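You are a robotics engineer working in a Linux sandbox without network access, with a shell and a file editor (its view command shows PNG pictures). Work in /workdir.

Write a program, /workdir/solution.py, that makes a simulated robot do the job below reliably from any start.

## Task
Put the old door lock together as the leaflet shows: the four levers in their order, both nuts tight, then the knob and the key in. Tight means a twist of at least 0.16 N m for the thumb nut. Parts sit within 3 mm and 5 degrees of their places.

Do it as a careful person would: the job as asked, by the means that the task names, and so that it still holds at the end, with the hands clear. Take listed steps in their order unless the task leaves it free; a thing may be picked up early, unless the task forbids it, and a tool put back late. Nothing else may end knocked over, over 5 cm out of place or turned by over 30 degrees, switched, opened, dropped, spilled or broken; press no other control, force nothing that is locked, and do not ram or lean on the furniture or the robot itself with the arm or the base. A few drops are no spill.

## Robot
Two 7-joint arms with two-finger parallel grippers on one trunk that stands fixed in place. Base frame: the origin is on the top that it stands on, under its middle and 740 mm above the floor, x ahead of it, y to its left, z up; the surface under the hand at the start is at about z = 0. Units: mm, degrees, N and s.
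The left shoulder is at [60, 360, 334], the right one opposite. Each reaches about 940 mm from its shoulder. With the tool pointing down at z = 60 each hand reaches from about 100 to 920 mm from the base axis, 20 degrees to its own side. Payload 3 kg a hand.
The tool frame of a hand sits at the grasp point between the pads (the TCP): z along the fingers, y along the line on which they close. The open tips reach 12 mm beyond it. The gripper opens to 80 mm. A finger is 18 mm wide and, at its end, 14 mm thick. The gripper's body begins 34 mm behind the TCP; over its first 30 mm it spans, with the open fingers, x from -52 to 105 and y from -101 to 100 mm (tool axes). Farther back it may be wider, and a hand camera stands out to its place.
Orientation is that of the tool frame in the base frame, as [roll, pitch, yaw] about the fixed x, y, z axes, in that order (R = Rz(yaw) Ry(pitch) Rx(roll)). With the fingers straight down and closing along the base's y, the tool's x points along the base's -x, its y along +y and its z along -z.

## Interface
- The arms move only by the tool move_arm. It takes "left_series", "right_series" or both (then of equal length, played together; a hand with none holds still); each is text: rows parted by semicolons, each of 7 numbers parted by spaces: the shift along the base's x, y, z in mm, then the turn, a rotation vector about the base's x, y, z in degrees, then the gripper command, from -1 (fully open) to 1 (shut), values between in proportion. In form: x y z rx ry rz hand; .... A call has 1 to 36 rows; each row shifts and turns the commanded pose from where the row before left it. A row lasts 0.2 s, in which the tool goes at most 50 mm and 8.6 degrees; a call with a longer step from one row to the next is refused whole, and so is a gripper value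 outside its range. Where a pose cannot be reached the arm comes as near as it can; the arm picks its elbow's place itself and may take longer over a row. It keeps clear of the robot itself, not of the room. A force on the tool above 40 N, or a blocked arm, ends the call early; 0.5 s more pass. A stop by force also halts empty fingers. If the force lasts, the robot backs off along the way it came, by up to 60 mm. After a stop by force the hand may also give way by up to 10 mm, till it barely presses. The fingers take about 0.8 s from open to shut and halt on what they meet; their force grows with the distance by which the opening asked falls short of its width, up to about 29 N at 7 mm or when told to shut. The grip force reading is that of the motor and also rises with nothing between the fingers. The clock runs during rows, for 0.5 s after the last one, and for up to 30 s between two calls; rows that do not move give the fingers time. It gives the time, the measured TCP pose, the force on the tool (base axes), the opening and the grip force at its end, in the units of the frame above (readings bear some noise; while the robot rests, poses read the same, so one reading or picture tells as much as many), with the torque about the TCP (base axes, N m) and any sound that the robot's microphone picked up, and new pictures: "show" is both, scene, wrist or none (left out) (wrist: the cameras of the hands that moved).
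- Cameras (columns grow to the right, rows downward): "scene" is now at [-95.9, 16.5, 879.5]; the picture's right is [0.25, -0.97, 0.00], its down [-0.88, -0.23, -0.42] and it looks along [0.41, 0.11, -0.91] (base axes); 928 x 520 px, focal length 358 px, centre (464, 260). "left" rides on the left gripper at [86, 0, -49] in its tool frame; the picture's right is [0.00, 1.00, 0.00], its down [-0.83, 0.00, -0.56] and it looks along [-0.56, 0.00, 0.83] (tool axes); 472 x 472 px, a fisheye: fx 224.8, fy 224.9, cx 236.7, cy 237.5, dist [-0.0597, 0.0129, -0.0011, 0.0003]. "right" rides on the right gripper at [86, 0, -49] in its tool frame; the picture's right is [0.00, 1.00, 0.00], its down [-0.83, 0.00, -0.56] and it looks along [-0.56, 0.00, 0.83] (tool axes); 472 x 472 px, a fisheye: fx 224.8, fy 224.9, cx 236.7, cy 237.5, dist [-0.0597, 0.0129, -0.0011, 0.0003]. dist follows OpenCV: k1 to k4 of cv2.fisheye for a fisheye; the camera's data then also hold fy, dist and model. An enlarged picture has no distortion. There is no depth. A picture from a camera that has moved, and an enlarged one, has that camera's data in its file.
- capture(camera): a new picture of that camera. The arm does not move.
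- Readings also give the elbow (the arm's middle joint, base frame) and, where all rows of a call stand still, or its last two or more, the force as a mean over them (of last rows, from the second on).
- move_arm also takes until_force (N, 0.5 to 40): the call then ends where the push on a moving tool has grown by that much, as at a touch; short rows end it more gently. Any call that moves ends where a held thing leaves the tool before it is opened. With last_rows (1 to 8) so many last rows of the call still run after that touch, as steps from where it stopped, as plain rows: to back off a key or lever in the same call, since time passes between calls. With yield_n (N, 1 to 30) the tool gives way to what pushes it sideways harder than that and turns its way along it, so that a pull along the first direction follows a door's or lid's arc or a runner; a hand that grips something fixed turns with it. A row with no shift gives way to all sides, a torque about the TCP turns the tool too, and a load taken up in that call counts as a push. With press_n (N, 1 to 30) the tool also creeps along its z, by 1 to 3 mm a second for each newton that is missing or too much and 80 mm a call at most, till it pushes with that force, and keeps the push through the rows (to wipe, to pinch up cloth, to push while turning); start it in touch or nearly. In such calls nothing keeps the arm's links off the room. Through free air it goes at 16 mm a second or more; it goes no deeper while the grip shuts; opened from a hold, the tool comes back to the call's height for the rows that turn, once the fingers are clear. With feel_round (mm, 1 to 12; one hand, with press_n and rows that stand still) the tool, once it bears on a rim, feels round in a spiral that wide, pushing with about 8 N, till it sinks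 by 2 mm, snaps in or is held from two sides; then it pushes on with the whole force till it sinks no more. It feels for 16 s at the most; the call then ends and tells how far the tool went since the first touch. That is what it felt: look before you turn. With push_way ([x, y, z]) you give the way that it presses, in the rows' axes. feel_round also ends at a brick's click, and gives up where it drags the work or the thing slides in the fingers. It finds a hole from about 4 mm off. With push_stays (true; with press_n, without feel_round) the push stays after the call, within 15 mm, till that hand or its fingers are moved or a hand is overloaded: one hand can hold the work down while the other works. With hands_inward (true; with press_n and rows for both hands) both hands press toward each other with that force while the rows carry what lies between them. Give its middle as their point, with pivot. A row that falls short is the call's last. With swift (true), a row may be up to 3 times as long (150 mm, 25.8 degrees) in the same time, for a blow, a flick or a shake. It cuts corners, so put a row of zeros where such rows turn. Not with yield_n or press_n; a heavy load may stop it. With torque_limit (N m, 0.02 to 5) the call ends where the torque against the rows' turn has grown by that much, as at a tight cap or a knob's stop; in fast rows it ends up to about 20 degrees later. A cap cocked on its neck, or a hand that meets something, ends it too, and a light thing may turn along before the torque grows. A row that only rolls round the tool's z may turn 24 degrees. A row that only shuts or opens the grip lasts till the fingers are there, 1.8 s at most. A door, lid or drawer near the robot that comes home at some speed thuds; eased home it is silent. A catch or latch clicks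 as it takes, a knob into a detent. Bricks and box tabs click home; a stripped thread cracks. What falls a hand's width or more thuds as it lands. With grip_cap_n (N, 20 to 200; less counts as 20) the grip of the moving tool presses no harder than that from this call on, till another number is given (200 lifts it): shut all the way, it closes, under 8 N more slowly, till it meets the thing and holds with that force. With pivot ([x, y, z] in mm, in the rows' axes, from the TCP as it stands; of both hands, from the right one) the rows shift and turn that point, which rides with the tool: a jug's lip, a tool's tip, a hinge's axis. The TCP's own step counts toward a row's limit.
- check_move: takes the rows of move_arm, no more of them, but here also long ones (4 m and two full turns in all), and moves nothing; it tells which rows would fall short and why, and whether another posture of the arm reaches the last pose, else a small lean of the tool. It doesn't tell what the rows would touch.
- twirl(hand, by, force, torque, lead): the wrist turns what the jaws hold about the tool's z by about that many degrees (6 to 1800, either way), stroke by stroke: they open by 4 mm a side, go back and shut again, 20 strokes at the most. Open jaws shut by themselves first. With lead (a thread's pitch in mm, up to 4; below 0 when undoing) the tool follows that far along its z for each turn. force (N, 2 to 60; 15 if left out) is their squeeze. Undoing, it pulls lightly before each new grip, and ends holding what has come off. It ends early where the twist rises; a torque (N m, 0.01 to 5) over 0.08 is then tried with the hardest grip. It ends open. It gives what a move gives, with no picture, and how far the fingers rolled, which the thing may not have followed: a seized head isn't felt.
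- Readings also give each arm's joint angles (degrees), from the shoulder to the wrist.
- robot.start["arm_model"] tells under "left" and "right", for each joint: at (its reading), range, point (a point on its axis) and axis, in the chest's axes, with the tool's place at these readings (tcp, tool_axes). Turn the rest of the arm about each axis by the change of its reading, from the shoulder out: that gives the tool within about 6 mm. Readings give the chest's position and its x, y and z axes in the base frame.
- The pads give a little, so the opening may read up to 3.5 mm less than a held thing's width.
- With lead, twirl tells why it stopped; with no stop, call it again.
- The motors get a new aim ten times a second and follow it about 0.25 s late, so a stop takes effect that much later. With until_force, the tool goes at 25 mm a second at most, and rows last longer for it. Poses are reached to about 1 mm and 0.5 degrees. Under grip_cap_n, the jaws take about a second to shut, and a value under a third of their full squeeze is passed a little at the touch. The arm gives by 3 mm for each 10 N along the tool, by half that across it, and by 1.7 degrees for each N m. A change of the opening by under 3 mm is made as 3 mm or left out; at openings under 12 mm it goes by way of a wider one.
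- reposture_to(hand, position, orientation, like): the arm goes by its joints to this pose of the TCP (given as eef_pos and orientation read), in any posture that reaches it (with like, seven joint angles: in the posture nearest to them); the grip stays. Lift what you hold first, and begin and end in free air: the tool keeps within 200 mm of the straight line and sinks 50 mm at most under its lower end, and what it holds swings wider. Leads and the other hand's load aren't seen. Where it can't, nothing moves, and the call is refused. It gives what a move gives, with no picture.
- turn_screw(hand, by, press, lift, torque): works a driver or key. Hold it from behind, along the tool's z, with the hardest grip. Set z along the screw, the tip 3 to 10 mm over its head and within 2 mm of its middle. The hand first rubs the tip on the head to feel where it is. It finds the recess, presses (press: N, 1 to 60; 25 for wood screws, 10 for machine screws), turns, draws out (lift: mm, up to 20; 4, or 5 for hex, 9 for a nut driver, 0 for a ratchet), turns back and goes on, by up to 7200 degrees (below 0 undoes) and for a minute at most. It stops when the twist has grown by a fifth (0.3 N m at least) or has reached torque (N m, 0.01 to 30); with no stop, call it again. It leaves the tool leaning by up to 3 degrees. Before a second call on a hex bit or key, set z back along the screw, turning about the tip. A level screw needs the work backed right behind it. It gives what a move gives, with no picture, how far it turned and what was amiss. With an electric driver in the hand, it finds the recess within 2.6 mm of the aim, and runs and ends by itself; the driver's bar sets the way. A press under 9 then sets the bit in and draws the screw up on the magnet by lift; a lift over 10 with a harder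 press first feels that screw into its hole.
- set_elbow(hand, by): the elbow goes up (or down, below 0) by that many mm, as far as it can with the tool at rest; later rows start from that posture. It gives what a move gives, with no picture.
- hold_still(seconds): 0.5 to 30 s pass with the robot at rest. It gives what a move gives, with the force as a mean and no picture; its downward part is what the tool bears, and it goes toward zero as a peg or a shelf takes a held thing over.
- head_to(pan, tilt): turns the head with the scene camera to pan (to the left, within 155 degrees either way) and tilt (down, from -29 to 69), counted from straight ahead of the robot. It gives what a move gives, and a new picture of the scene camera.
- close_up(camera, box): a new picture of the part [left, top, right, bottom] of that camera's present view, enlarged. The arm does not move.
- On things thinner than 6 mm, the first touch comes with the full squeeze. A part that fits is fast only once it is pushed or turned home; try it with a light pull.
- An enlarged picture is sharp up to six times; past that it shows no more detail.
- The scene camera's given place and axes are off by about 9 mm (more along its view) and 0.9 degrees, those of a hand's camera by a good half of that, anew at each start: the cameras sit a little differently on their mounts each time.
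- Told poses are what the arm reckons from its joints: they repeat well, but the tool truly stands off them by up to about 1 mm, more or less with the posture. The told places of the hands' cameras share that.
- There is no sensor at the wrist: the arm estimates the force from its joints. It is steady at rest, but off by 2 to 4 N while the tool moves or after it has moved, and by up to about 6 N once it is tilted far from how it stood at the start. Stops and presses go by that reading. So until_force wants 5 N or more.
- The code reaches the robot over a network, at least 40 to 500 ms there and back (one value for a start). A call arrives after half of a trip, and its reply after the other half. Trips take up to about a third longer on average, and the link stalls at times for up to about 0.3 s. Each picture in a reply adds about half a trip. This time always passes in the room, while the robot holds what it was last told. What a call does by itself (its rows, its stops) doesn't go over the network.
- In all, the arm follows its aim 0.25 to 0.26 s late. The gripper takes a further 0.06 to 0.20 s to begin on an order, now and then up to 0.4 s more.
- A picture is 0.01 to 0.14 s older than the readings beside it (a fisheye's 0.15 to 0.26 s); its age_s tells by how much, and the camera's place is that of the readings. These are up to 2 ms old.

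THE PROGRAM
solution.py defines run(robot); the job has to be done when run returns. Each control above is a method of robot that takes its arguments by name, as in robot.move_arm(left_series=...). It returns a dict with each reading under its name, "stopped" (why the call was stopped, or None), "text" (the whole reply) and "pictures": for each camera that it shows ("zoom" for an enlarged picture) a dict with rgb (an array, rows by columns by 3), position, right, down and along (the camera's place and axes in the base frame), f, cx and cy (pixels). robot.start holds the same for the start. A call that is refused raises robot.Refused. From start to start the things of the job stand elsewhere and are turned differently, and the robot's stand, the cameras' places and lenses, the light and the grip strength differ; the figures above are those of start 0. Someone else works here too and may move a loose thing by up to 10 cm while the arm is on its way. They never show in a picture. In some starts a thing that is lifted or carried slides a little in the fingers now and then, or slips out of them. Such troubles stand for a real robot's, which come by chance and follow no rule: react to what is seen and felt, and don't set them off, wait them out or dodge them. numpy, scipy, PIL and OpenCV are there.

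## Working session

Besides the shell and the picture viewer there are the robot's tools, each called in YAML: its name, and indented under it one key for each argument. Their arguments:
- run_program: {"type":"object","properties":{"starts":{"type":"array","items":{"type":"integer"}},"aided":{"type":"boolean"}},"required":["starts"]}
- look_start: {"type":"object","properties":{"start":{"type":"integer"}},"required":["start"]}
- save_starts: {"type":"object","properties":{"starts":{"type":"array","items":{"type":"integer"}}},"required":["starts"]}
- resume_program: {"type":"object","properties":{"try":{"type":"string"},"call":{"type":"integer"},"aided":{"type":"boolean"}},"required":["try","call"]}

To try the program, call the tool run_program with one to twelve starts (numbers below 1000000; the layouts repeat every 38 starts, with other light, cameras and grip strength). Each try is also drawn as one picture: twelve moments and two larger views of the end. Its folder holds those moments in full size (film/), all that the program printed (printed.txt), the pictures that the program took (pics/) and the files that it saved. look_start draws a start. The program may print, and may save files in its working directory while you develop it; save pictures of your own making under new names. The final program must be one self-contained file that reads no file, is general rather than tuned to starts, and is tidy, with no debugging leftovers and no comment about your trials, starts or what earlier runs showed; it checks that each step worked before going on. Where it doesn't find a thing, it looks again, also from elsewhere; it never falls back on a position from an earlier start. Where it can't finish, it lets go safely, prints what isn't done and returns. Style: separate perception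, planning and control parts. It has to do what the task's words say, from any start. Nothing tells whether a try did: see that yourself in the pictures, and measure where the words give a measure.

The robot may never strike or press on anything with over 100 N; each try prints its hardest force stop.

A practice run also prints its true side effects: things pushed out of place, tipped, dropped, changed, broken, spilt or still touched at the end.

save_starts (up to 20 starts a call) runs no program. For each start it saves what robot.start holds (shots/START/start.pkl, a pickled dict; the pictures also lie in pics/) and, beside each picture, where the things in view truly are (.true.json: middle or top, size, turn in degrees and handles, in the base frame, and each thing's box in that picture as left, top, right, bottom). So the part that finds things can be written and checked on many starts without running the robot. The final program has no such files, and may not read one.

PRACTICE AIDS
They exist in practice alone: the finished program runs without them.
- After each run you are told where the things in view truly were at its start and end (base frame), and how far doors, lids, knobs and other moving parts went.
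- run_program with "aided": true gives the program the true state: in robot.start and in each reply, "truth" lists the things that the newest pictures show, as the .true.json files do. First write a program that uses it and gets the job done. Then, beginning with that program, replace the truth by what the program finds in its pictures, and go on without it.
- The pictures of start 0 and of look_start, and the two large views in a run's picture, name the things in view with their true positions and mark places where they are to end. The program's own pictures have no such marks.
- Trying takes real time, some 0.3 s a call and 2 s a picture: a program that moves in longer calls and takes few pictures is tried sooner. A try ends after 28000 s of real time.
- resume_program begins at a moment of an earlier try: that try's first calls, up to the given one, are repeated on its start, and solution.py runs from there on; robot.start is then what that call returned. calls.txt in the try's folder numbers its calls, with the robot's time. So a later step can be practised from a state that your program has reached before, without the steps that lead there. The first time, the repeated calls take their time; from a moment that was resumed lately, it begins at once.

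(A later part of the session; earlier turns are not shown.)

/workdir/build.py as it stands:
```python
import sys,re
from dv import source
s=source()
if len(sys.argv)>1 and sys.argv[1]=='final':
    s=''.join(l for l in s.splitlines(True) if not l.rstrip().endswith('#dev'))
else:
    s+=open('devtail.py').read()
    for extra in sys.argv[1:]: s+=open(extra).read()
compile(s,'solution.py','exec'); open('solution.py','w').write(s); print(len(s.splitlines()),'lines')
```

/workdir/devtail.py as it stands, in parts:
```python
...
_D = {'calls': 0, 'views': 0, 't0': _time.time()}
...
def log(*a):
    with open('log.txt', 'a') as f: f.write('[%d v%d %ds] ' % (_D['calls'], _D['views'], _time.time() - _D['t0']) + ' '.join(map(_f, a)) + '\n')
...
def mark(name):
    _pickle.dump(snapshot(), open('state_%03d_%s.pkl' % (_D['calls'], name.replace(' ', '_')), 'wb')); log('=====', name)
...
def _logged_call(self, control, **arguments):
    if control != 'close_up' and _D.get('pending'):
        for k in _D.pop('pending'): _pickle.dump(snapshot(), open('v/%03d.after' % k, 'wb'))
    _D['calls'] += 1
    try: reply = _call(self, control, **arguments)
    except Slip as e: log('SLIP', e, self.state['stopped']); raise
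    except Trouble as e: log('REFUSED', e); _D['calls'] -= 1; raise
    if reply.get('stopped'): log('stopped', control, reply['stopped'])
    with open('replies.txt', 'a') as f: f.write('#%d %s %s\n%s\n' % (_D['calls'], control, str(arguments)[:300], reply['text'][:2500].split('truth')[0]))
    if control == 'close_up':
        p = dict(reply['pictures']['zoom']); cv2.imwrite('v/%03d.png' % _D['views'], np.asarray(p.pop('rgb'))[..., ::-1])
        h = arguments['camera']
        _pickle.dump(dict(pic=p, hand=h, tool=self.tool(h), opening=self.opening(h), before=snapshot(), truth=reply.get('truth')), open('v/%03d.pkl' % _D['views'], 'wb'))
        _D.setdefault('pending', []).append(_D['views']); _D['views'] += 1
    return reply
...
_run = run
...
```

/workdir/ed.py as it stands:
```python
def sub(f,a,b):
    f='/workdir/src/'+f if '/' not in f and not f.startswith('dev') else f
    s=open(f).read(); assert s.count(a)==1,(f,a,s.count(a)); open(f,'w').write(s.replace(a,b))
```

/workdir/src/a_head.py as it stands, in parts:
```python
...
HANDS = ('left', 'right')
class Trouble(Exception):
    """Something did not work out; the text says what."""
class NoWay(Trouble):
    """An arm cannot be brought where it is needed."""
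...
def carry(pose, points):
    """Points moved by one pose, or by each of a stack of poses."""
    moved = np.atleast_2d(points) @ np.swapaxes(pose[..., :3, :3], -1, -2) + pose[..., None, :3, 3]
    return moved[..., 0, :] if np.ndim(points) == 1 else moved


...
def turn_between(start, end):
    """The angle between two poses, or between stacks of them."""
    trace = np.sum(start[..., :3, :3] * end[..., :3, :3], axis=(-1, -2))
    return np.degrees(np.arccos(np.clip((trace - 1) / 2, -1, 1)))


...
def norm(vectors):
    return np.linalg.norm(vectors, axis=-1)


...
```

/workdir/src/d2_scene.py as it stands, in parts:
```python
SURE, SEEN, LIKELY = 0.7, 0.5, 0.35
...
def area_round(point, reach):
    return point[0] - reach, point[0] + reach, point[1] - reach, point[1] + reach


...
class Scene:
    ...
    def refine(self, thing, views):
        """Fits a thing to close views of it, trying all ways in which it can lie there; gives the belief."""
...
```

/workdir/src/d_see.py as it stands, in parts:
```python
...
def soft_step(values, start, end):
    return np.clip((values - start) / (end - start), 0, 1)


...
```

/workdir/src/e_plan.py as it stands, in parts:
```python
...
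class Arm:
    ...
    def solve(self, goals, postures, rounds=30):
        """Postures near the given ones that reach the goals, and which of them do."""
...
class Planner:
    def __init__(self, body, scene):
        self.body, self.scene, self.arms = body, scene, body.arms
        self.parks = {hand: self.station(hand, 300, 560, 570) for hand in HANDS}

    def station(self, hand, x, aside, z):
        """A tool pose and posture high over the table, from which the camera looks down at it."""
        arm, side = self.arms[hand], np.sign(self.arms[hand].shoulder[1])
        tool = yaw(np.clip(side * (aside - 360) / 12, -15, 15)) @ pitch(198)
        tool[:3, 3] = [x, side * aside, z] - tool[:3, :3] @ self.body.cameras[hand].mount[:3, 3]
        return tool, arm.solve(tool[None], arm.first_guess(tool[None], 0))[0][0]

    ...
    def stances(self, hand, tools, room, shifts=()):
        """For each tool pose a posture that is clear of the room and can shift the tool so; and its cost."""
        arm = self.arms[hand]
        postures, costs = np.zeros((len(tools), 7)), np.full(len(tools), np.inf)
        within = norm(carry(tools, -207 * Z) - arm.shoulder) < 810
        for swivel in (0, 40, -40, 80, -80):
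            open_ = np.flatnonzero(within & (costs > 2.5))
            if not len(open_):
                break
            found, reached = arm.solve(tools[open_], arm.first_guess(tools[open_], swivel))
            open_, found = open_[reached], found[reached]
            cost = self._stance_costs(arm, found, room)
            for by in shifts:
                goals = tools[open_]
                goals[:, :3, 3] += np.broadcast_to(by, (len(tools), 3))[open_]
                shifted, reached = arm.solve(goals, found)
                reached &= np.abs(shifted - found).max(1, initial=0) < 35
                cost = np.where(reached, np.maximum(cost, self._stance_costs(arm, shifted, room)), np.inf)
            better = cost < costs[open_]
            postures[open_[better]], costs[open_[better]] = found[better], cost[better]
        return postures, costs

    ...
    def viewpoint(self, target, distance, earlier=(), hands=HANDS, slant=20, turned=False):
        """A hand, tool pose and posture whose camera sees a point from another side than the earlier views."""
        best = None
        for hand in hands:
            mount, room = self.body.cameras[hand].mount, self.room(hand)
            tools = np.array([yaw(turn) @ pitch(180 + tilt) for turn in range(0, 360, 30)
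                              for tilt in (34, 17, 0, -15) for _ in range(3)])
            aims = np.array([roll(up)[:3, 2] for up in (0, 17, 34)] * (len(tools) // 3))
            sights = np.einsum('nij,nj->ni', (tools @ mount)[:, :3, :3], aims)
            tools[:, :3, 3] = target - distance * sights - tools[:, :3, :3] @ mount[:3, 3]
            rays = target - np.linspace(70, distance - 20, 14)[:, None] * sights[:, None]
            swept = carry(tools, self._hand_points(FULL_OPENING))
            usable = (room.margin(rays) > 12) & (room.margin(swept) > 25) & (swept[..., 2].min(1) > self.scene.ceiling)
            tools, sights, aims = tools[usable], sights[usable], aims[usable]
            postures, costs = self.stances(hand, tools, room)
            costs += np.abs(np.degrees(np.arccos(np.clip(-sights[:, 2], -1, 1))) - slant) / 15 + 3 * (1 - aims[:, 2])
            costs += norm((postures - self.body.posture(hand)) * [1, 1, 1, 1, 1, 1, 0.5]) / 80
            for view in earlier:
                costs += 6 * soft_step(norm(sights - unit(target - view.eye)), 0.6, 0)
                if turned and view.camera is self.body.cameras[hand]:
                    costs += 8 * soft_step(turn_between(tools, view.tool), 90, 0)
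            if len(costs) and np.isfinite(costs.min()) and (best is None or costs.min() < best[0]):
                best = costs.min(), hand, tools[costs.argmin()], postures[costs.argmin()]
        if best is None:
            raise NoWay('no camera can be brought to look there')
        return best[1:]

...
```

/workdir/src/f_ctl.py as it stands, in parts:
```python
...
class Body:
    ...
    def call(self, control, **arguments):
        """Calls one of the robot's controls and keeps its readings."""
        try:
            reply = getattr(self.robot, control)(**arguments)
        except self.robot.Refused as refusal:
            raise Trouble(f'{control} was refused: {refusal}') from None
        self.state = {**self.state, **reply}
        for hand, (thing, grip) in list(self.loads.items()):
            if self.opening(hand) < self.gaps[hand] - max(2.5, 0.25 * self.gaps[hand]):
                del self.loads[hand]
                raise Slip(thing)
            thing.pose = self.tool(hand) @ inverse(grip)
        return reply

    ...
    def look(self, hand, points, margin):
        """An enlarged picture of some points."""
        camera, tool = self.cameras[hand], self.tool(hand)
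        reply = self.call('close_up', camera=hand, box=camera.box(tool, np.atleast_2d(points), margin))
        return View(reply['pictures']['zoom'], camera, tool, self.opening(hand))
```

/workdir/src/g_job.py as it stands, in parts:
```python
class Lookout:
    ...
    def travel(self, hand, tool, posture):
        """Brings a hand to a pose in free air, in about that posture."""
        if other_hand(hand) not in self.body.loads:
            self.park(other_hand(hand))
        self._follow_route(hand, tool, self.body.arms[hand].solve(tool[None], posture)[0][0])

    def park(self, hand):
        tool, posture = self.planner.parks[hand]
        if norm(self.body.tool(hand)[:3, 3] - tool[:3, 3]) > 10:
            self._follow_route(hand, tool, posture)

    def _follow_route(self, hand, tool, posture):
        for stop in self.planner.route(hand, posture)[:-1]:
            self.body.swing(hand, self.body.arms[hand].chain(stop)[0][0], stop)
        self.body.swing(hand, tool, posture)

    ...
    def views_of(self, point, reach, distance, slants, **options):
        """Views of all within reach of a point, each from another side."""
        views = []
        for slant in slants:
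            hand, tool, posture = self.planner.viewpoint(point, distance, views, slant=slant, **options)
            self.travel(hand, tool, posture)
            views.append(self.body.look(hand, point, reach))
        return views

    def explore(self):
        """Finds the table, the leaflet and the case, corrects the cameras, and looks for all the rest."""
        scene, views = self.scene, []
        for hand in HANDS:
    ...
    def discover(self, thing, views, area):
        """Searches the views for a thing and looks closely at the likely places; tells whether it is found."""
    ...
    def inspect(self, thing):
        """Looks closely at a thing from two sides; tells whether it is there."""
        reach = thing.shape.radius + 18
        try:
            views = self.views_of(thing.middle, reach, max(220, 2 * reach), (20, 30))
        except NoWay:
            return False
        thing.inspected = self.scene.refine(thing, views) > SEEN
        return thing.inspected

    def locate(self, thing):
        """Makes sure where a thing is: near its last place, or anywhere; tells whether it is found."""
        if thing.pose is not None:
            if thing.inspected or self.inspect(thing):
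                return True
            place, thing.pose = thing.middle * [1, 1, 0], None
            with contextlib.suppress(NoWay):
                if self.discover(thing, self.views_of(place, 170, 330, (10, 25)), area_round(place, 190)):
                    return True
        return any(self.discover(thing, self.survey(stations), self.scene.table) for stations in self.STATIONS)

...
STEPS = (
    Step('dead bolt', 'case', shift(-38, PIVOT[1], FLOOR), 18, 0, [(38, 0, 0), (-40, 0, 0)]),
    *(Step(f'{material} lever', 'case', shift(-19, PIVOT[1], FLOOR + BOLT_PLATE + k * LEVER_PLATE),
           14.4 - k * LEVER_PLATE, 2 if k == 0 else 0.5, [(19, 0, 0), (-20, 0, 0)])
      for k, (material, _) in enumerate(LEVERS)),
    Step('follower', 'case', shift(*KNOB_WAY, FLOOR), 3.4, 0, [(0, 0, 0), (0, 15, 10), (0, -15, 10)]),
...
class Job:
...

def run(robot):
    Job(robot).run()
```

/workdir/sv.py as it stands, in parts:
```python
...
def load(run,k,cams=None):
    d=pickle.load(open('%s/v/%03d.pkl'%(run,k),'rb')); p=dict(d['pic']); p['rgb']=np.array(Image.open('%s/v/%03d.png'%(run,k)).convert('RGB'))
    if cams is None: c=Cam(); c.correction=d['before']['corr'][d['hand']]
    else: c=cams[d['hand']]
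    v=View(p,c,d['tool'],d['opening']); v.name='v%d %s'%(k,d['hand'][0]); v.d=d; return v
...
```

```bash
cd /workdir; cat src/d2_scene.py sv.py dv.py ed.py
```

```text
SURE, SEEN, LIKELY = 0.7, 0.5, 0.35
LEVERS = (('brass', -20), ('steel', -18), ('copper', -16), ('black', -14))


def area_round(point, reach):
    return point[0] - reach, point[0] + reach, point[1] - reach, point[1] + reach


def best_of(found):
    return max(found, key=lambda item: item[0], default=(0.0, None))


class Scene:
    """The things on the table, in the order in which they are looked for, and where they are."""

    def __init__(self, shoulders):
        nut = nut_kind()
        kinds = {'robot': trunk_kind(shoulders), 'leaflet': leaflet_kind(), 'case': case_kind(), 'jig': jig_kind(),
                 'cover': cover_kind(), 'knob': knob_kind(), 'dead bolt': dead_bolt_kind(), 'latch': latch_kind(),
                 **{f'{material} lever': lever_kind(material, gate) for material, gate in LEVERS},
                 'board': board_kind(), 'follower': follower_kind(), 'first nut': nut, 'second nut': nut,
                 'key block': key_block_kind(), 'key': key_kind()}
        self.things = {name: Thing(name, kind) for name, kind in kinds.items()}
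        self['robot'].pose = np.eye(4)
        self.lock = [self['case'], self['jig']]
        self.socket = socket_shape()
        self.table = None
        self.cluttered = np.zeros((0, 3))

    def __getitem__(self, name):
        return self.things[name]

    def others(self, *without):
        return [thing for thing in self.things.values() if thing.pose is not None and thing not in without]

    def missing(self):
        return [thing for thing in self.things.values() if thing.pose is None]

    @property
    def ceiling(self):
        """The height under which a hand may meet something that is not known."""
        return max([70] + [thing.shape.corners[:, 2].max() + 20 for thing in self.missing()])

    def put(self, thing, pose):
        """Notes where a thing is; all that belongs to the lock goes with any of its parts."""
        if thing in self.lock:
            for part in set(self.lock) - {thing}:
                part.pose = pose if part.pose is None else pose @ inverse(thing.pose) @ part.pose
        thing.pose = pose

    def neighbours(self, thing, reach):
        """The loose things within reach of a thing, the nearest first."""
        tree = cKDTree(carry(thing.pose, thing.shape.cloud))
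        gaps = {other: tree.query(carry(other.pose, thinned(other.shape.cloud, 400)))[0].min()
                for other in self.others(thing, *self.lock) if other.kind.loose}
        return sorted((other for other in gaps if gaps[other] < reach), key=gaps.get)

    def burdens(self, thing):
        """The loose things that lie on a thing."""
        def over(upper, lower):
            above = carry(lower.pose, thinned(lower.shape.skin, 400))[:, None] + np.arange(3, 40, 2)[:, None] * Z
            return np.sum(upper.shape.distance(carry(inverse(upper.pose), above)).min(1) < 0)
        return [other for other in self.neighbours(thing, 25) if over(other, thing) > over(thing, other) + 1]

    def candidates(self, thing, views, area):
        """Poses that a thing may have according to the views, as (belief, pose): the usual ones first."""
        kind, others = thing.kind, self.others(thing, self['jig'] if thing is self['case'] else None)
        if thing is self['leaflet']:
            yield [find_leaflet(views[::max(len(views) // 4, 1)], area, others)]
            return
        if thing is self['key'] and self['key block'].pose is not None:
            stand = self['key block'].pose @ KEY_IN_BLOCK
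            yield [best_fit(kind.shape, stand @ yaw(turn), views, others, stand, (2, 2, 2, 2, 2, 6),
                            lattice(*[(-2, 0, 2)] * 3, [0], [0], range(-40, 41, 10)), 1.0) for turn in (0, 180)]
        yield search(kind, views, others, area, kind.rests[:1], 5)
        if kind.loose:
            yield [(0.93 * score, pose) for score, pose in search(kind, views, others, area, kind.rests[1:] + kind.leans, 6)]

    def refine(self, thing, views):
        """Fits a thing to close views of it, trying all ways in which it can lie there; gives the belief."""
        shape, span = thing.shape, (-6, -3, 0, 3, 6)
        found = [best_fit(shape, thing.pose, views, self.others(thing), shift(*thing.middle), thing.kind.slack,
                          lattice(span, span, span, [0], [0], span), 1.2)]
        if thing.kind.loose:
            found += itertools.chain(*self.candidates(thing, views, area_round(thing.middle, shape.radius + 20)))
        score, pose = best_of(found)
        log('refine', thing.name, score, pose, np.array(sorted(s for s, _ in found)[::-1][:6]))  #dev
        if score > SEEN:
            thing.pose = pose
        return score

    def track(self, thing, views, frame, slack, spans, blur=0.8):
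        """Fits a thing near where it is thought to be; gives the belief and the pose."""
        others = self.others(thing, self['jig'] if thing is self['case'] else None)
        steps = lattice(*[np.linspace(-span, span, 5) if span else [0] for span in spans])
        score, pose = best_fit(thing.shape, thing.pose, views, others, frame, slack, steps, blur)
        log('track', thing.name, score, step_between(thing.pose @ shift(*thing.shape.middle), pose @ shift(*thing.shape.middle)))  #dev
        return score, pose

    def calibrate(self, views):
        """Corrects the cameras by views of the case from all sides."""
        case, cameras = self['case'], list(dict.fromkeys(view.camera for view in views))
        for reach, blur in ((18, 1.8), (5, 0.8), (2.5, 0.5)):
            span = np.linspace(-reach, reach, 11)
            steps = lattice(span, span, span[2::3], [0], [0], span[4:7] / 2)
            fits = [(view, *best_fit(case.shape, case.pose, [view], [], shift(*case.middle),
                                     (6, 6, 6, 1.5, 1.5, 2), steps, blur)) for view in views]
            sightings = [(view, pose) for view, score, pose in fits if score > LIKELY + 0.1]
            if any(sum(view.camera is camera for view, _ in sightings) < 3 for camera in cameras):
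                raise Trouble('the case is not seen well enough to correct the cameras')
            level = shift(*case.pose[:2, 3], JIG_HEIGHT) @ yaw(heading(case.pose))
            self.put(case, calibrate(cameras, sightings, level))
        log('cal', np.array([score for _, score, _ in fits]), case.pose, *[c.correction for c in cameras])  #dev
# sv.py run first last cols scale [after]: overlays of the scene as known just after each view
from dv import *
exec(compile(source(),'sol','exec'))
S=Scene([(60,360,334),(60,-360,334)])
class Cam:
    def __init__(s): s.correction=np.eye(4)
def load(run,k,cams=None):
    d=pickle.load(open('%s/v/%03d.pkl'%(run,k),'rb')); p=dict(d['pic']); p['rgb']=np.array(Image.open('%s/v/%03d.png'%(run,k)).convert('RGB'))
    if cams is None: c=Cam(); c.correction=d['before']['corr'][d['hand']]
    else: c=cams[d['hand']]
    v=View(p,c,d['tool'],d['opening']); v.name='v%d %s'%(k,d['hand'][0]); v.d=d; return v
def after(run,k):
    v=pickle.load(open('%s/v/%03d.pkl'%(run,k),'rb')); c=v['before']['calls']
    f='%s/v/%03d.after'%(run,k)
    if os.path.exists(f): return pickle.load(open(f,'rb'))
    return pickle.load(open(sorted(glob.glob(run+'/state_*'))[-1],'rb'))
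def setscene(st):
    for n,p in st['poses'].items(): S[n].pose=p
    S.lock=[S[n] for n in st['lock']]
if __name__=='__main__':
    run=glob.glob('runs/'+sys.argv[1]+'*')[0] if not sys.argv[1].startswith('runs') else sys.argv[1]
    ks=[k for r in sys.argv[2].split(',') for k in range(int(r.split('-')[0]),int(r.split('-')[-1])+1)]
    ims=[]; sc=float(sys.argv[4])
    for k in ks:
        v=load(run,k); st=after(run,k); setscene(st); v.camera.correction=st['corr'][v.d['hand']]
        ims.append(overlay(v,[] if len(sys.argv)>5 else [(t.shape,t.pose) for t in S.others(S['robot'],S['jig'])],sc))
    mont(ims,'/tmp/a.png',int(sys.argv[3]),1)
# development helpers over the real sources
import os,pickle,re,time,sys,json,glob
import numpy as np
from PIL import Image,ImageDraw
from mont import mont
np.set_printoptions(suppress=True,linewidth=200,precision=2)
ORDER=['a_head.py','b_geo.py','c_parts.py','d_see.py','d2_scene.py','e_plan.py','f_ctl.py','g_job.py']
def source(*names): return '\n\n'.join(open('/workdir/src/'+n).read().rstrip('\n')+'\n' for n in (names or ORDER) if os.path.exists('/workdir/src/'+n))
def overlay(v,items,scale=1,text=''):
    im=Image.fromarray(v.rgb); im=im.resize((int(im.width*scale),int(im.height*scale)),Image.BICUBIC); d=ImageDraw.Draw(im)
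    for k,(sh,T) in enumerate(items):
        idx,_=sh.edges_seen((np.linalg.inv(T)@np.r_[v.eye,1])[:3]); u,_=v.project(sh.points[idx]@T[:3,:3].T+T[:3,3])
        for x,y in (u+.5)*scale-.5:
            if -5<x<2000 and -5<y<2000: d.rectangle([round(x),round(y),round(x)+(scale>1.4),round(y)+(scale>1.9)],fill=[(255,0,0),(0,255,0),(0,200,255),(255,0,255)][k%4])
    d.text((3,3),text or getattr(v,'name',''),fill=(0,0,255),font_size=14); return im
NAMES={'lock case':'case','dead bolt':'dead bolt','latch bolt':'latch','brass follower':'follower','lock cover':'cover','thumb nut':'nut','white door knob':'knob','iron door key':'key','lock parts board':'board','knob block':'key block','leaflet':'leaflet',**{m+' lock lever':m+' lever' for m in('brass','steel','copper','black')}}
def truth_of(s):
    T={}
    for c in ['scene','right','left']:
        for t in json.load(open(f'/workdir/shots/{s%38}/pics/000_{c}.true.json'))['things']:
            if t['name'] in NAMES: T[(NAMES[t['name']],tuple(t['centre']))]=t
    return [(n,t) for (n,c),t in T.items()]
def sub(f,a,b):
    f='/workdir/src/'+f if '/' not in f and not f.startswith('dev') else f
    s=open(f).read(); assert s.count(a)==1,(f,a,s.count(a)); open(f,'w').write(s.replace(a,b))
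```

run_program:
  starts: [0]
  aided: true

```text
start 0: the program ran to its end; ended at 111 s after 60 calls; force stops 0; side effects: none; picture: runs/014_start0/film.png
truly, at the start (base frame, mm): dead bolt middle [518.0, 392.0, 8.0], turned 159.0 degrees; brass lock lever middle [336.0, 479.0, 16.0], turned 9.0 degrees; steel lock lever middle [352.0, 380.0, 16.0], turned 9.0 degrees; copper lock lever middle [328.0, 528.0, 16.0], turned 9.0 degrees; black lock lever middle [344.0, 430.0, 16.0], turned 9.0 degrees; latch bolt middle [248.0, 545.0, 6.0], turned -116.0 degrees; brass follower middle [223.0, 393.0, 11.0], turned 26.0 degrees; lock cover middle [192.0, -171.0, 9.0], turned -48.0 degrees; white door knob middle [226.0, -354.0, 33.0], turned -177.0 degrees; iron door key middle [385.0, -166.0, 43.0], turned -89.0 degrees; thumb nut middle [452.0, -236.0, 8.0], turned 122.0 degrees; thumb nut middle [540.0, -185.0, 8.0], turned 87.0 degrees; leaflet middle [585.0, 114.0, 133.0], turned -93.0 degrees; lock case middle [350.0, 100.0, 30.0], turned -90.0 degrees; knob block middle [384.0, -117.0, 13.0], turned -89.0 degrees; lock parts board middle [350.0, 405.0, 8.0], turned -81.0 degrees
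truly, at the end (base frame, mm): dead bolt middle [518.0, 392.0, 8.0], turned 159.0 degrees; brass lock lever middle [336.0, 479.0, 16.0], turned 9.0 degrees; steel lock lever middle [352.0, 380.0, 16.0], turned 9.0 degrees; copper lock lever middle [328.0, 528.0, 16.0], turned 9.0 degrees; black lock lever middle [344.0, 430.0, 16.0], turned 9.0 degrees; latch bolt middle [248.0, 545.0, 6.0], turned -116.0 degrees; brass follower middle [223.0, 393.0, 11.0], turned 26.0 degrees; lock cover middle [192.0, -171.0, 9.0], turned -48.0 degrees; white door knob middle [226.0, -354.0, 33.0], turned -177.0 degrees; iron door key middle [385.0, -166.0, 43.0], turned -89.0 degrees; thumb nut middle [452.0, -236.0, 8.0], turned 122.0 degrees; thumb nut middle [540.0, -185.0, 8.0], turned 87.0 degrees; knob block middle [384.0, -117.0, 13.0], turned -89.0 degrees; lock case middle [350.0, 100.0, 30.0], turned -90.0 degrees
            ~~~~~~~~~~~~~~~^^^^^^^^^^^^^^^^^^^^^^^^^^^^^^^^^^^^^^^^^^^^^^^^^^^^^^^^^^^^^^^^^^^^^^^^^^^^^
  File "solution.py", line 1054, in candidates
    yield [(0.93 * score, pose) for score, pose in search(kind, views, others, area, kind.rests[1:] + kind.leans, 6)]
                                                   ~~~~~~^^^^^^^^^^^^^^^^^^^^^^^^^^^^^^^^^^^^^^^^^^^^^^^^^^^^^^^^^^^
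  File "solution.py", line 882, in search
    guessed = guesses(kind, view, others, area, rests, step)
  File "solution.py", line 853, in guesses
    return np.concatenate(found)[np.argsort(-np.concatenate(likelihoods))[:40000]]
           ~~~~~~~~~~~~~~^^^^^^^
ValueError: need at least one array to concatenate
```

```bash
cd /workdir; cat runs/014_start0/log.txt | cut -c1-260; ls runs/014_start0 | head -30
```

```text
[28 v20 27s] candidate leaflet 0.69 <583.4 101.4 0.0 | 0.0 0.0 -91.8>
[28 v20 38s] candidate case 0.72 <348.8 98.8 11.9 | -0.0 -0.7 -89.8>
[54 v30 95s] cal [0.84 0.86 0.71 0.79 0.9  0.87 0.68 0.72 0.86 0.74] <349.1 99.1 12.0 | 0.0 -0.0 -90.3> <0.9 4.4 0.2 | 0.5 -0.2 0.4> <-4.2 -1.3 -4.3 | 0.2 0.2 -0.0>
[54 v30 95s] ===== calibrated
[54 v30 96s] candidate leaflet 0.76 <582.6 112.6 0.0 | 0.0 0.0 -92.5>
[54 v30 99s] candidate cover 0.82 <190.5 -171.3 1.9 | -0.0 0.1 -48.0>
[60 v32 116s] Traceback (most recent call last):
  File "solution.py", line 2061, in run
    try: _run(robot)
         ~~~~^^^^^^^
  File "solution.py", line 2015, in run
    Job(robot).run()
    ~~~~~~~~~~~~~~^^
  File "solution.py", line 1849, in run
    self.lookout.explore()
    ~~~~~~~~~~~~~~~~~~~~^^
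  File "solution.py", line 1632, in explore
    self.discover(thing, views, scene.table)
    ~~~~~~~~~~~~~^^^^^^^^^^^^^^^^^^^^^^^^^^^
  File "solution.py", line 1644, in discover
    if thing.name in ('leaflet', 'case') or self.inspect(thing):
                                            ~~~~~~~~~~~~^^^^^^^
  File "solution.py", line 1656, in inspect
    thing.inspected = self.scene.refine(thing, views) > SEEN
                      ~~~~~~~~~~~~~~~~~^^^^^^^^^^^^^^
  File "solution.py", line 1062, in refine
    found += itertools.chain(*self.candidates(thing, views, area_round(thing.middle, shape.radius + 20)))
             ~~~~~~~~~~~~~~~^^^^^^^^^^^^^^^^^^^^^^^^^^^^^^^^^^^^^^^^^^^^^^^^^^^^^^^^^^^^^^^^^^^^^^^^^^^^^
  File "solution.py", line 1054, in candidates
    yield [(0.93 * score, pose) for score, pose in search(kind, views, others, area, kind.rests[1:] + kind.leans, 6)]
                                                   ~~~~~~^^^^^^^^^^^^^^^^^^^^^^^^^^^^^^^^^^^^^^^^^^^^^^^^^^^^^^^^^^^
  File "solution.py", line 882, in search
    guessed = guesses(kind, view, others, area, rests, step)
  File "solution.py", line 853, in guesses
    return np.concatenate(found)[np.argsort(-np.concatenate(likelihoods))[:40000]]
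           ~~~~~~~~~~~~~~^^^^^^^
ValueError: need at least one array to concatenate

[60 v32 116s] ===== end
calls.txt
film
film.png
log.txt
pics
printed.txt
replies.txt
solution.py
start.pkl
state_054_calibrated.pkl
state_060_end.pkl
v
```

```bash
cd /workdir; head -5 runs/014_start0/calls.txt | cut -c1-200; tail -3 runs/014_start0/calls.txt | cut -c1-200
python3 - <<'E'
from ed import sub
sub('d2_scene.py',"        if kind.loose:\n            yield [(0.93","        if len(kind.rests) > 1 or kind.leans:\n            yield [(0.93")
E
cat > resume.py <<'E'
# resume.py RUN CALL [extra.py]: builds a dev solution that goes on from the state saved at that call
import sys,glob,pickle,base64,os,subprocess
run=glob.glob('runs/'+sys.argv[1]+'*')[0]; f=sorted(glob.glob(run+'/state_%03d_*'%int(sys.argv[2])))[0]
st=pickle.load(open(f,'rb')); start=pickle.load(open(run+'/start.pkl','rb'))
for p in start['pictures'].values(): p.pop('rgb',None)
def plain(o):
    import numpy as np
    if isinstance(o,np.ndarray): return {'__a':o.tolist()}
    if isinstance(o,np.generic): return o.item()
    if isinstance(o,dict): return {k:plain(v) for k,v in o.items()}
    if isinstance(o,(list,tuple)): return [plain(v) for v in o]
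    return o
open('/tmp/res_extra.py','w').write('\n_SAVED = %r\n'%base64.b64encode(pickle.dumps(plain((st,start)))).decode())
subprocess.run(['python3','build.py','/tmp/res_extra.py']+sys.argv[3:]); print(run,f)
E
python3 - <<'E'
from ed import sub
sub('devtail.py','''def run(robot):
    try: _run(robot)
''','''def _unplain(o):
    if isinstance(o, dict): return np.array(o['__a']) if '__a' in o else {k: _unplain(v) for k, v in o.items()}
    return [_unplain(v) for v in o] if isinstance(o, list) else o
def _resumed(robot):
    import base64
    st, start = _unplain(_pickle.loads(base64.b64decode(_SAVED)))
    class R:
        def __getattr__(self, k): return start if k == 'start' else getattr(robot, k)
    job = Job(R()); b, s = job.body, job.scene
    b.state = {**b.state, **st['state'], **robot.start}
    for n, p in st['poses'].items(): s[n].pose = p; s[n].inspected = st['inspected'][n]
    for h, c in st['corr'].items(): b.cameras[h].correction = c
    s.lock = [s[n] for n in st['lock']]; s.table = st['table']
    b.loads = {h: (s[n], g) for h, (n, g) in st['loads'].items()}; b.commands = st['commands']; b.gaps = st['gaps']
    job.to_do = [t for t in STEPS if t.name in st['to_do']]; _D['calls'] = st['calls']
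    job.lookout.explore = lambda: None
    return job
def run(robot):
    try:
        if '_SAVED' in globals(): globals().get('experiment', Job.run)(_resumed(robot))
        else: _run(robot)
''')
sub('g_job.py',"            self.discover(thing, views, scene.table)\n\n    def discover","            self.discover(thing, views, scene.table)\n        mark('explored')  #dev\n\n    def discover")
E
python3 build.py
```

```text
1 2.8 s move_arm
2 5.4 s move_arm
3 8.5 s reposture_to
4 9.8 s reposture_to
5 9.9 s close_up
58 109.1 s reposture_to
59 111.3 s reposture_to
60 111.4 s close_up
2084 lines
```

run_program:
  starts: [0]
  aided: true

```text
start 0: the program ran to its end; ended at 276 s after 117 calls; force stops 0; side effects: none; picture: runs/015_start0/film.png
truly, at the start (base frame, mm): dead bolt middle [518.0, 392.0, 8.0], turned 159.0 degrees; brass lock lever middle [336.0, 479.0, 16.0], turned 9.0 degrees; steel lock lever middle [352.0, 380.0, 16.0], turned 9.0 degrees; copper lock lever middle [328.0, 528.0, 16.0], turned 9.0 degrees; black lock lever middle [344.0, 430.0, 16.0], turned 9.0 degrees; latch bolt middle [248.0, 545.0, 6.0], turned -116.0 degrees; brass follower middle [223.0, 393.0, 11.0], turned 26.0 degrees; lock cover middle [192.0, -171.0, 9.0], turned -48.0 degrees; white door knob middle [226.0, -354.0, 33.0], turned -177.0 degrees; iron door key middle [385.0, -166.0, 43.0], turned -89.0 degrees; thumb nut middle [452.0, -236.0, 8.0], turned 122.0 degrees; thumb nut middle [540.0, -185.0, 8.0], turned 87.0 degrees; leaflet middle [585.0, 114.0, 133.0], turned -93.0 degrees; lock case middle [350.0, 100.0, 30.0], turned -90.0 degrees; knob block middle [384.0, -117.0, 13.0], turned -89.0 degrees; lock parts board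 middle [350.0, 405.0, 8.0], turned -81.0 degrees
truly, at the end (base frame, mm): dead bolt middle [518.0, 392.0, 8.0], turned 159.0 degrees; brass lock lever middle [336.0, 479.0, 16.0], turned 9.0 degrees; steel lock lever middle [352.0, 380.0, 16.0], turned 9.0 degrees; copper lock lever middle [328.0, 528.0, 16.0], turned 9.0 degrees; black lock lever middle [344.0, 430.0, 16.0], turned 9.0 degrees; latch bolt middle [248.0, 545.0, 6.0], turned -116.0 degrees; brass follower middle [223.0, 393.0, 11.0], turned 26.0 degrees; lock cover middle [192.0, -171.0, 9.0], turned -48.0 degrees; white door knob middle [226.0, -354.0, 33.0], turned -177.0 degrees; iron door key middle [385.0, -166.0, 43.0], turned -89.0 degrees; thumb nut middle [452.0, -236.0, 8.0], turned 122.0 degrees; thumb nut middle [540.0, -185.0, 8.0], turned 87.0 degrees
Stopped, because reposture_to was refused: it found no way there; nothing moved. Not done: dead bolt, brass lever, steel lever, copper lever, black lever, follower, latch, cover, first nut, second nut, knob, key.
```

```bash
cd /workdir; cat runs/015_start0/log.txt | cut -c1-260; tail -30 runs/015_start0/replies.txt | cut -c1-250
```

```text
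[28 v20 27s] candidate leaflet 0.63 <584.0 102.1 0.0 | 0.0 0.0 -92.0>
[28 v20 38s] candidate case 0.70 <348.7 99.1 12.1 | -0.0 -0.4 -89.8>
[54 v30 93s] cal [0.85 0.87 0.72 0.78 0.9  0.87 0.71 0.72 0.87 0.75] <349.1 99.0 12.0 | 0.0 -0.0 -90.2> <0.7 4.3 -0.0 | 0.5 -0.1 0.5> <-4.4 -1.5 -4.1 | 0.1 0.3 -0.1>
[54 v30 93s] ===== calibrated
[54 v30 94s] candidate leaflet 0.74 <580.6 109.2 0.0 | 0.0 0.0 -92.5>
[54 v30 97s] candidate cover 0.70 <190.7 -171.4 0.4 | -0.4 -0.1 -48.3>
[60 v32 113s] refine cover 0.73 <191.0 -171.5 0.3 | -0.5 0.3 -48.0> [0.73 0.73 0.73 0.71 0.5  0.24]
[60 v32 122s] candidate knob 0.69 <224.0 -355.8 0.9 | 1.5 1.4 62.3>
[66 v34 136s] refine knob 0.80 <225.1 -354.6 2.2 | 0.4 0.5 63.0> [0.8  0.79 0.79 0.78 0.78 0.78]
[66 v34 138s] candidate dead bolt 0.78 <516.9 390.7 0.6 | -0.7 -0.1 158.9>
[72 v36 151s] refine dead bolt 0.72 <516.8 390.4 -1.4 | 1.1 -0.6 158.6> [0.72 0.72 0.72 0.66 0.66 0.66]
[72 v36 153s] candidate latch 0.73 <249.8 543.1 -2.9 | -4.6 -2.9 -116.0>
[78 v38 165s] refine latch 0.75 <250.8 542.6 -0.5 | -0.5 -0.1 -116.5> [0.75 0.75 0.7  0.7  0.67 0.61]
[78 v38 168s] candidate brass lever 0.84 <334.9 478.0 15.2 | 0.8 -0.2 9.2>
[82 v40 177s] refine brass lever 0.96 <335.6 478.5 15.1 | -0.5 0.0 9.1> [0.96 0.93 0.93 0.74 0.74 0.74]
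[82 v40 187s] candidate steel lever 0.84 <350.7 379.3 15.7 | -0.4 -0.1 9.1>
[88 v42 205s] refine steel lever 0.78 <351.9 379.4 14.6 | -0.3 0.7 9.3> [0.78 0.78 0.78 0.77 0.75 0.74]
[88 v42 207s] candidate copper lever 0.88 <326.9 526.8 9.0 | -2.0 0.0 9.2>
[92 v44 215s] refine copper lever 0.82 <327.7 527.6 14.3 | -1.6 -1.6 9.8> [0.82 0.8  0.8  0.78 0.7  0.7 ]
[92 v44 228s] candidate black lever 0.75 <342.9 428.8 15.0 | -0.3 0.2 9.2>
[98 v46 246s] refine black lever 0.75 <343.4 428.5 14.2 | -1.6 0.0 9.2> [0.75 0.73 0.73 0.67 0.67 0.6 ]
[98 v46 258s] candidate board 0.68 <348.3 404.2 -0.5 | -0.3 0.1 99.1>
[102 v48 268s] refine board 0.45 <348.2 404.5 -1.1 | -0.4 0.3 98.9> [0.45]
[102 v48 268s] candidate board 0.52 <356.8 350.6 -0.5 | -0.3 0.1 99.1>
[106 v50 274s] refine board 0.41 <356.4 350.1 -0.7 | -0.2 0.1 99.3> [0.41]
[106 v50 274s] candidate board 0.51 <360.9 325.1 -0.2 | -0.2 -0.0 98.8>
[110 v52 280s] refine board 0.40 <361.0 325.7 -0.1 | -0.2 0.1 99.2> [0.4]
[110 v52 282s] candidate follower 0.58 <220.9 391.9 0.8 | -1.2 1.6 25.4>
[116 v53 291s] REFUSED reposture_to was refused: it found no way there; nothing moved
[116 v53 293s] ===== end
right_contact_force: [3.6, -2.1, 1.7]
right_wrist_torque: [0.03, 0.58, 0.18]
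right_finger_gap: 80.0
right_gripper_force: 0.1
right_joint angles: [21.6, -14.9, 0.6, 129.9, 0.2, 35.1, -42.4]
right_elbow: [58.0, -360.0, 660.9]
chest position: [-0.1, 0.1, 334.0]
chest axes: [[1.0, 0.0001, 0.0], [-0.0001, 1.0, 0.0], [0.0, 0.0, 1.0]]
head pan, tilt: [14.4, 65.0]
#116 reposture_to {'hand': 'right', 'position': [365.1723967482335, -576.7381977512028, 496.5113516376], 'orientation': [180.0, -18.0, 165.00000000000003], 'like': [-32.125276819128665, -21.145003613278494, -0.026882959710048986, 114.35974861126395, 
time_s: 276.0
left_eef_pos: [363.6, 577.4, 495.4]
left_orientation: [180.0, -18.2, -165.1]
left_contact_force: [0.7, -0.4, 1.5]
left_wrist_torque: [-0.09, 0.02, -0.2]
left_finger_gap: 80.0
left_gripper_force: 0.1
left_joint angles: [-33.1, -21.2, 0.6, 114.6, -5.4, 104.0, -18.1]
left_elbow: [28.8, 339.0, 658.3]
right_eef_pos: [365.0, -576.9, 496.5]
right_orientation: [-179.9, -17.9, 164.8]
right_contact_force: [0.1, -0.3, -0.7]
right_wrist_torque: [0.17, 0.0, -0.04]
right_finger_gap: 80.0
right_gripper_force: 0.0
right_joint angles: [-33.0, -21.2, 0.6, 114.4, -5.3, 103.9, -17.7]
right_elbow: [28.9, -339.1, 658.1]
chest position: [-0.1, 0.1, 334.0]
chest axes: [[1.0, -0.0001, 0.0], [0.0001, 1.0, 0.0], [0.0, 0.0, 1.0]]
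head pan, tilt: [14.4, 65.0]
```

```bash
cd /workdir; grep -A7 -E '^#11[1-5]' runs/015_start0/replies.txt | cut -c1-330 | grep -v -E 'force|torque|gap'; grep -E '^#11[1-6]|_joint' runs/015_start0/replies.txt | tail -18 | cut -c1-130; tail -9 runs/015_start0/calls.txt; OPENBLAS_NUM_THREADS=1 python3 sv.py 015 30-52 6 0.55
```

```text
#111 reposture_to {'hand': 'left', 'position': [350.87111284759476, 406.01128837619706, 205.81691645812145], 'orientation': [-160.45156517095637, -6.252343732307572, 135.1345389173779], 'like': [-11.335300412711208, -21.368202574081415, -0.7204812886376392, 159.0744041730056, 6.021157764835841, 62.15951713702162, -59
time_s: 265.6
left_eef_pos: [351.2, 405.9, 205.3]
left_orientation: [-160.6, -6.3, 135.0]
--
#112 reposture_to {'hand': 'left', 'position': [325.24807132723055, 391.6313624591706, 131.86829435937952], 'orientation': [180.0, -33.99999999999999, 180.0], 'like': [-4.870600825422414, -4.236405148162832, -0.24096257727527837, 156.7488083460112, -3.257684470328318, 61.41903427404325, -2.6586142849555294]}
time_s: 267.7
left_eef_pos: [325.4, 392.3, 131.7]
left_orientation: [179.7, -33.8, -179.7]
--
#113 close_up {'camera': 'left', 'box': [196, 135, 275, 212]}
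5.38 times; it has an f, cx and cy of its own
#114 reposture_to {'hand': 'left', 'position': [363.6932444563746, 577.0139881782846, 496.2163648436206], 'orientation': [-180.0, -18.0, -165.00000000000003], 'like': [-32.28868582649612, -21.38111592598106, -0.030454045197769918, 114.62675316253895, -5.442081733582465, 103.92595780579643, -17.810027008171314]}
time_s: 270.3
left_eef_pos: [363.4, 577.8, 495.4]
left_orientation: [-179.9, -18.1, -165.0]
--
#115 reposture_to {'hand': 'right', 'position': [578.7544542436375, -147.98269660760553, 437.7774484452621], 'orientation': [-158.74559526867242, 21.685379906904274, -111.30111440740669], 'like': [22.23434107467419, -15.0, 0.0, 130.0, 0.0, 35.0, -42.353328201740865]}
time_s: 273.3
left_eef_pos: [363.4, 577.6, 495.3]
left_orientation: [180.0, -18.2, -165.1]
left_joint angles: [-17.8, -38.5, -1.2, 161.4, 15.3, 62.9, -116.3]
right_joint angles: [-33.2, -21.2, 0.8, 114.4, -5.1, 104.1, -17.8]
#111 reposture_to {'hand': 'left', 'position': [350.87111284759476, 406.01128837619706, 205.81691645812145], 'orientation': [-160.
left_joint angles: [-11.5, -21.4, -0.4, 159.1, 6.0, 62.0, -59.5]
right_joint angles: [-33.2, -21.2, 0.8, 114.4, -5.1, 104.1, -17.8]
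#112 reposture_to {'hand': 'left', 'position': [325.24807132723055, 391.6313624591706, 131.86829435937952], 'orientation': [180.0,
left_joint angles: [-6.3, -4.3, 1.1, 156.9, -3.3, 61.2, -2.5]
right_joint angles: [-33.2, -21.2, 0.8, 114.4, -5.1, 104.1, -17.8]
#113 close_up {'camera': 'left', 'box': [196, 135, 275, 212]}
#114 reposture_to {'hand': 'left', 'position': [363.6932444563746, 577.0139881782846, 496.2163648436206], 'orientation': [-180.0, 
left_joint angles: [-33.1, -21.3, 0.5, 114.7, -5.3, 103.9, -18.1]
right_joint angles: [-33.2, -21.2, 0.8, 114.4, -5.1, 104.1, -17.8]
#115 reposture_to {'hand': 'right', 'position': [578.7544542436375, -147.98269660760553, 437.7774484452621], 'orientation': [-158.
left_joint angles: [-33.1, -21.2, 0.6, 114.6, -5.4, 104.0, -18.1]
right_joint angles: [21.6, -14.9, 0.6, 129.9, 0.2, 35.1, -42.4]
#116 reposture_to {'hand': 'right', 'position': [365.1723967482335, -576.7381977512028, 496.5113516376], 'orientation': [180.0, -1
left_joint angles: [-33.1, -21.2, 0.6, 114.6, -5.4, 104.0, -18.1]
right_joint angles: [-33.0, -21.2, 0.6, 114.4, -5.3, 103.9, -17.7]
108 257.1 s close_up
109 259.9 s reposture_to
110 260.0 s close_up
111 265.6 s reposture_to
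112 267.7 s reposture_to
113 267.7 s close_up
114 270.3 s reposture_to
115 273.3 s reposture_to
116 276.0 s reposture_to
```

View /tmp/a.png

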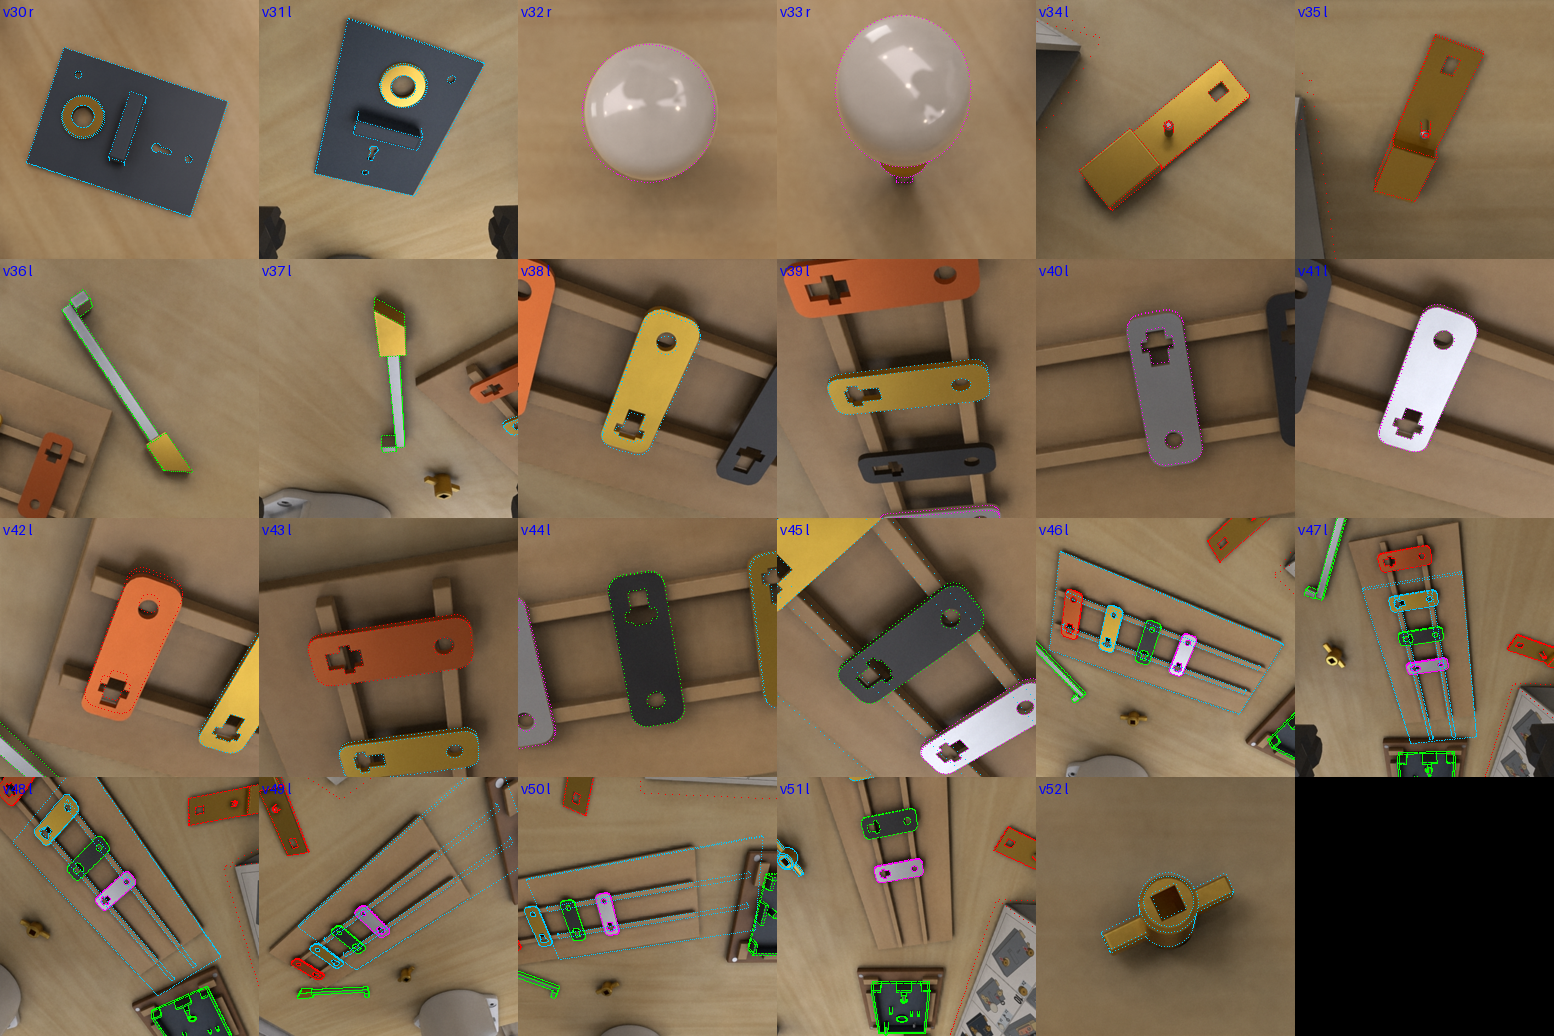

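```bash
cd /workdir; python3 - <<'E'
from ed import sub
sub('devtail.py',"log('REFUSED', e);","log('REFUSED', e, str(arguments)[:400], self.state['left_joint angles'], self.state['right_joint angles']);")
sub('f_ctl.py',"raise Trouble(f'{control} was refused: {refusal}') from None","raise NoWay(f'{control} was refused: {refusal}') from None")
sub('e_plan.py',"        self.parks = {hand: self.station(hand, 300, 560, 570) for hand in HANDS}\n","        self.parks = {hand: self.station(hand, 300, 560, 570) for hand in HANDS}\n        self.barred = {hand: [] for hand in HANDS}\n")
sub('e_plan.py',"""        within = norm(carry(tools, -207 * Z) - arm.shoulder) < 810
""","""        within = norm(carry(tools, -207 * Z) - arm.shoulder) < 810
        for tool in self.barred[hand]:
            within &= (norm(tools[:, :3, 3] - tool[:3, 3]) > 90) | (turn_between(tools, tool) > 25)
""")
sub('e_plan.py',"""            costs += norm((postures - self.body.posture(hand)) * [1, 1, 1, 1, 1, 1, 0.5]) / 80
""","""            costs += norm((postures - self.body.posture(hand)) * [1, 1, 1, 1, 1, 1, 0.5]) / 80
            costs += 3 * soft_step(tools[:, 1, 3] * np.sign(self.arms[hand].shoulder[1]), -100, -400)
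""")
sub('g_job.py',"""        self._follow_route(hand, tool, self.body.arms[hand].solve(tool[None], posture)[0][0])
""","""        try:
            self._follow_route(hand, tool, self.body.arms[hand].solve(tool[None], posture)[0][0])
        except NoWay:
            self.planner.barred[hand].append(tool)
            raise
""")
sub('g_job.py',"""        for slant in slants:
            hand, tool, posture = self.planner.viewpoint(point, distance, views, slant=slant, **options)
            self.travel(hand, tool, posture)
            views.append(self.body.look(hand, point, reach))
        return views
""","""        for slant in slants:
            for _ in range(4):
                with contextlib.suppress(NoWay):
                    hand, tool, posture = self.planner.viewpoint(point, distance, views, slant=slant, **options)
                    self.travel(hand, tool, posture)
                    views.append(self.body.look(hand, point, reach))
                    break
        return views
""")
sub('g_job.py',"""        try:
            views = self.views_of(thing.middle, reach, max(220, 2 * reach), (20, 30))
        except NoWay:
            return False
        thing.inspected = self.scene.refine(thing, views) > SEEN
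""","""        views = self.views_of(thing.middle, reach, max(220, 2 * reach), (20, 30))
        thing.inspected = bool(views) and self.scene.refine(thing, views) > SEEN
""")
sub('g_job.py',"""            with contextlib.suppress(NoWay):
                if self.discover(thing, self.views_of(place, 170, 330, (10, 25)), area_round(place, 190)):
                    return True
""","""            if self.discover(thing, self.views_of(place, 170, 330, (10, 25)), area_round(place, 190)):
                return True
""")
sub('g_job.py',"if thing.name in ('leaflet', 'case') or self.inspect(thing):","if not thing.kind.loose or self.inspect(thing):")
E
python3 build.py
```

```text
2091 lines
```

run_program:
  starts: [0]
  aided: true

```text
start 0: the program ran to its end; ended at 338 s after 121 calls; force stops 0; side effects: none; picture: runs/016_start0/film.png
truly, at the start (base frame, mm): dead bolt middle [518.0, 392.0, 8.0], turned 159.0 degrees; brass lock lever middle [336.0, 479.0, 16.0], turned 9.0 degrees; steel lock lever middle [352.0, 380.0, 16.0], turned 9.0 degrees; copper lock lever middle [328.0, 528.0, 16.0], turned 9.0 degrees; black lock lever middle [344.0, 430.0, 16.0], turned 9.0 degrees; latch bolt middle [248.0, 545.0, 6.0], turned -116.0 degrees; brass follower middle [223.0, 393.0, 11.0], turned 26.0 degrees; lock cover middle [192.0, -171.0, 9.0], turned -48.0 degrees; white door knob middle [226.0, -354.0, 33.0], turned -177.0 degrees; iron door key middle [385.0, -166.0, 43.0], turned -89.0 degrees; thumb nut middle [452.0, -236.0, 8.0], turned 122.0 degrees; thumb nut middle [540.0, -185.0, 8.0], turned 87.0 degrees; leaflet middle [585.0, 114.0, 133.0], turned -93.0 degrees; lock case middle [350.0, 100.0, 30.0], turned -90.0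 degrees; knob block middle [384.0, -117.0, 13.0], turned -89.0 degrees; lock parts board middle [350.0, 405.0, 8.0], turned -81.0 degrees
truly, at the end (base frame, mm): dead bolt middle [518.0, 392.0, 8.0], turned 159.0 degrees; brass lock lever middle [336.0, 479.0, 16.0], turned 9.0 degrees; steel lock lever middle [352.0, 380.0, 16.0], turned 9.0 degrees; copper lock lever middle [328.0, 528.0, 16.0], turned 9.0 degrees; black lock lever middle [344.0, 430.0, 16.0], turned 9.0 degrees; latch bolt middle [248.0, 545.0, 6.0], turned -116.0 degrees; brass follower middle [223.0, 393.0, 11.0], turned 26.0 degrees; lock cover middle [192.0, -171.0, 9.0], turned -48.0 degrees; white door knob middle [226.0, -354.0, 33.0], turned -177.0 degrees; iron door key middle [385.0, -166.0, 43.0], turned -89.0 degrees; thumb nut middle [452.0, -236.0, 8.0], turned 122.0 degrees; thumb nut middle [540.0, -185.0, 8.0], turned 87.0 degrees
Stopped, because the dead bolt does not come to its place (there is no way to grip the dead bolt). Not done: dead bolt, brass lever, steel lever, copper lever, black lever, follower, latch, cover, first nut, second nut, knob, key.
```

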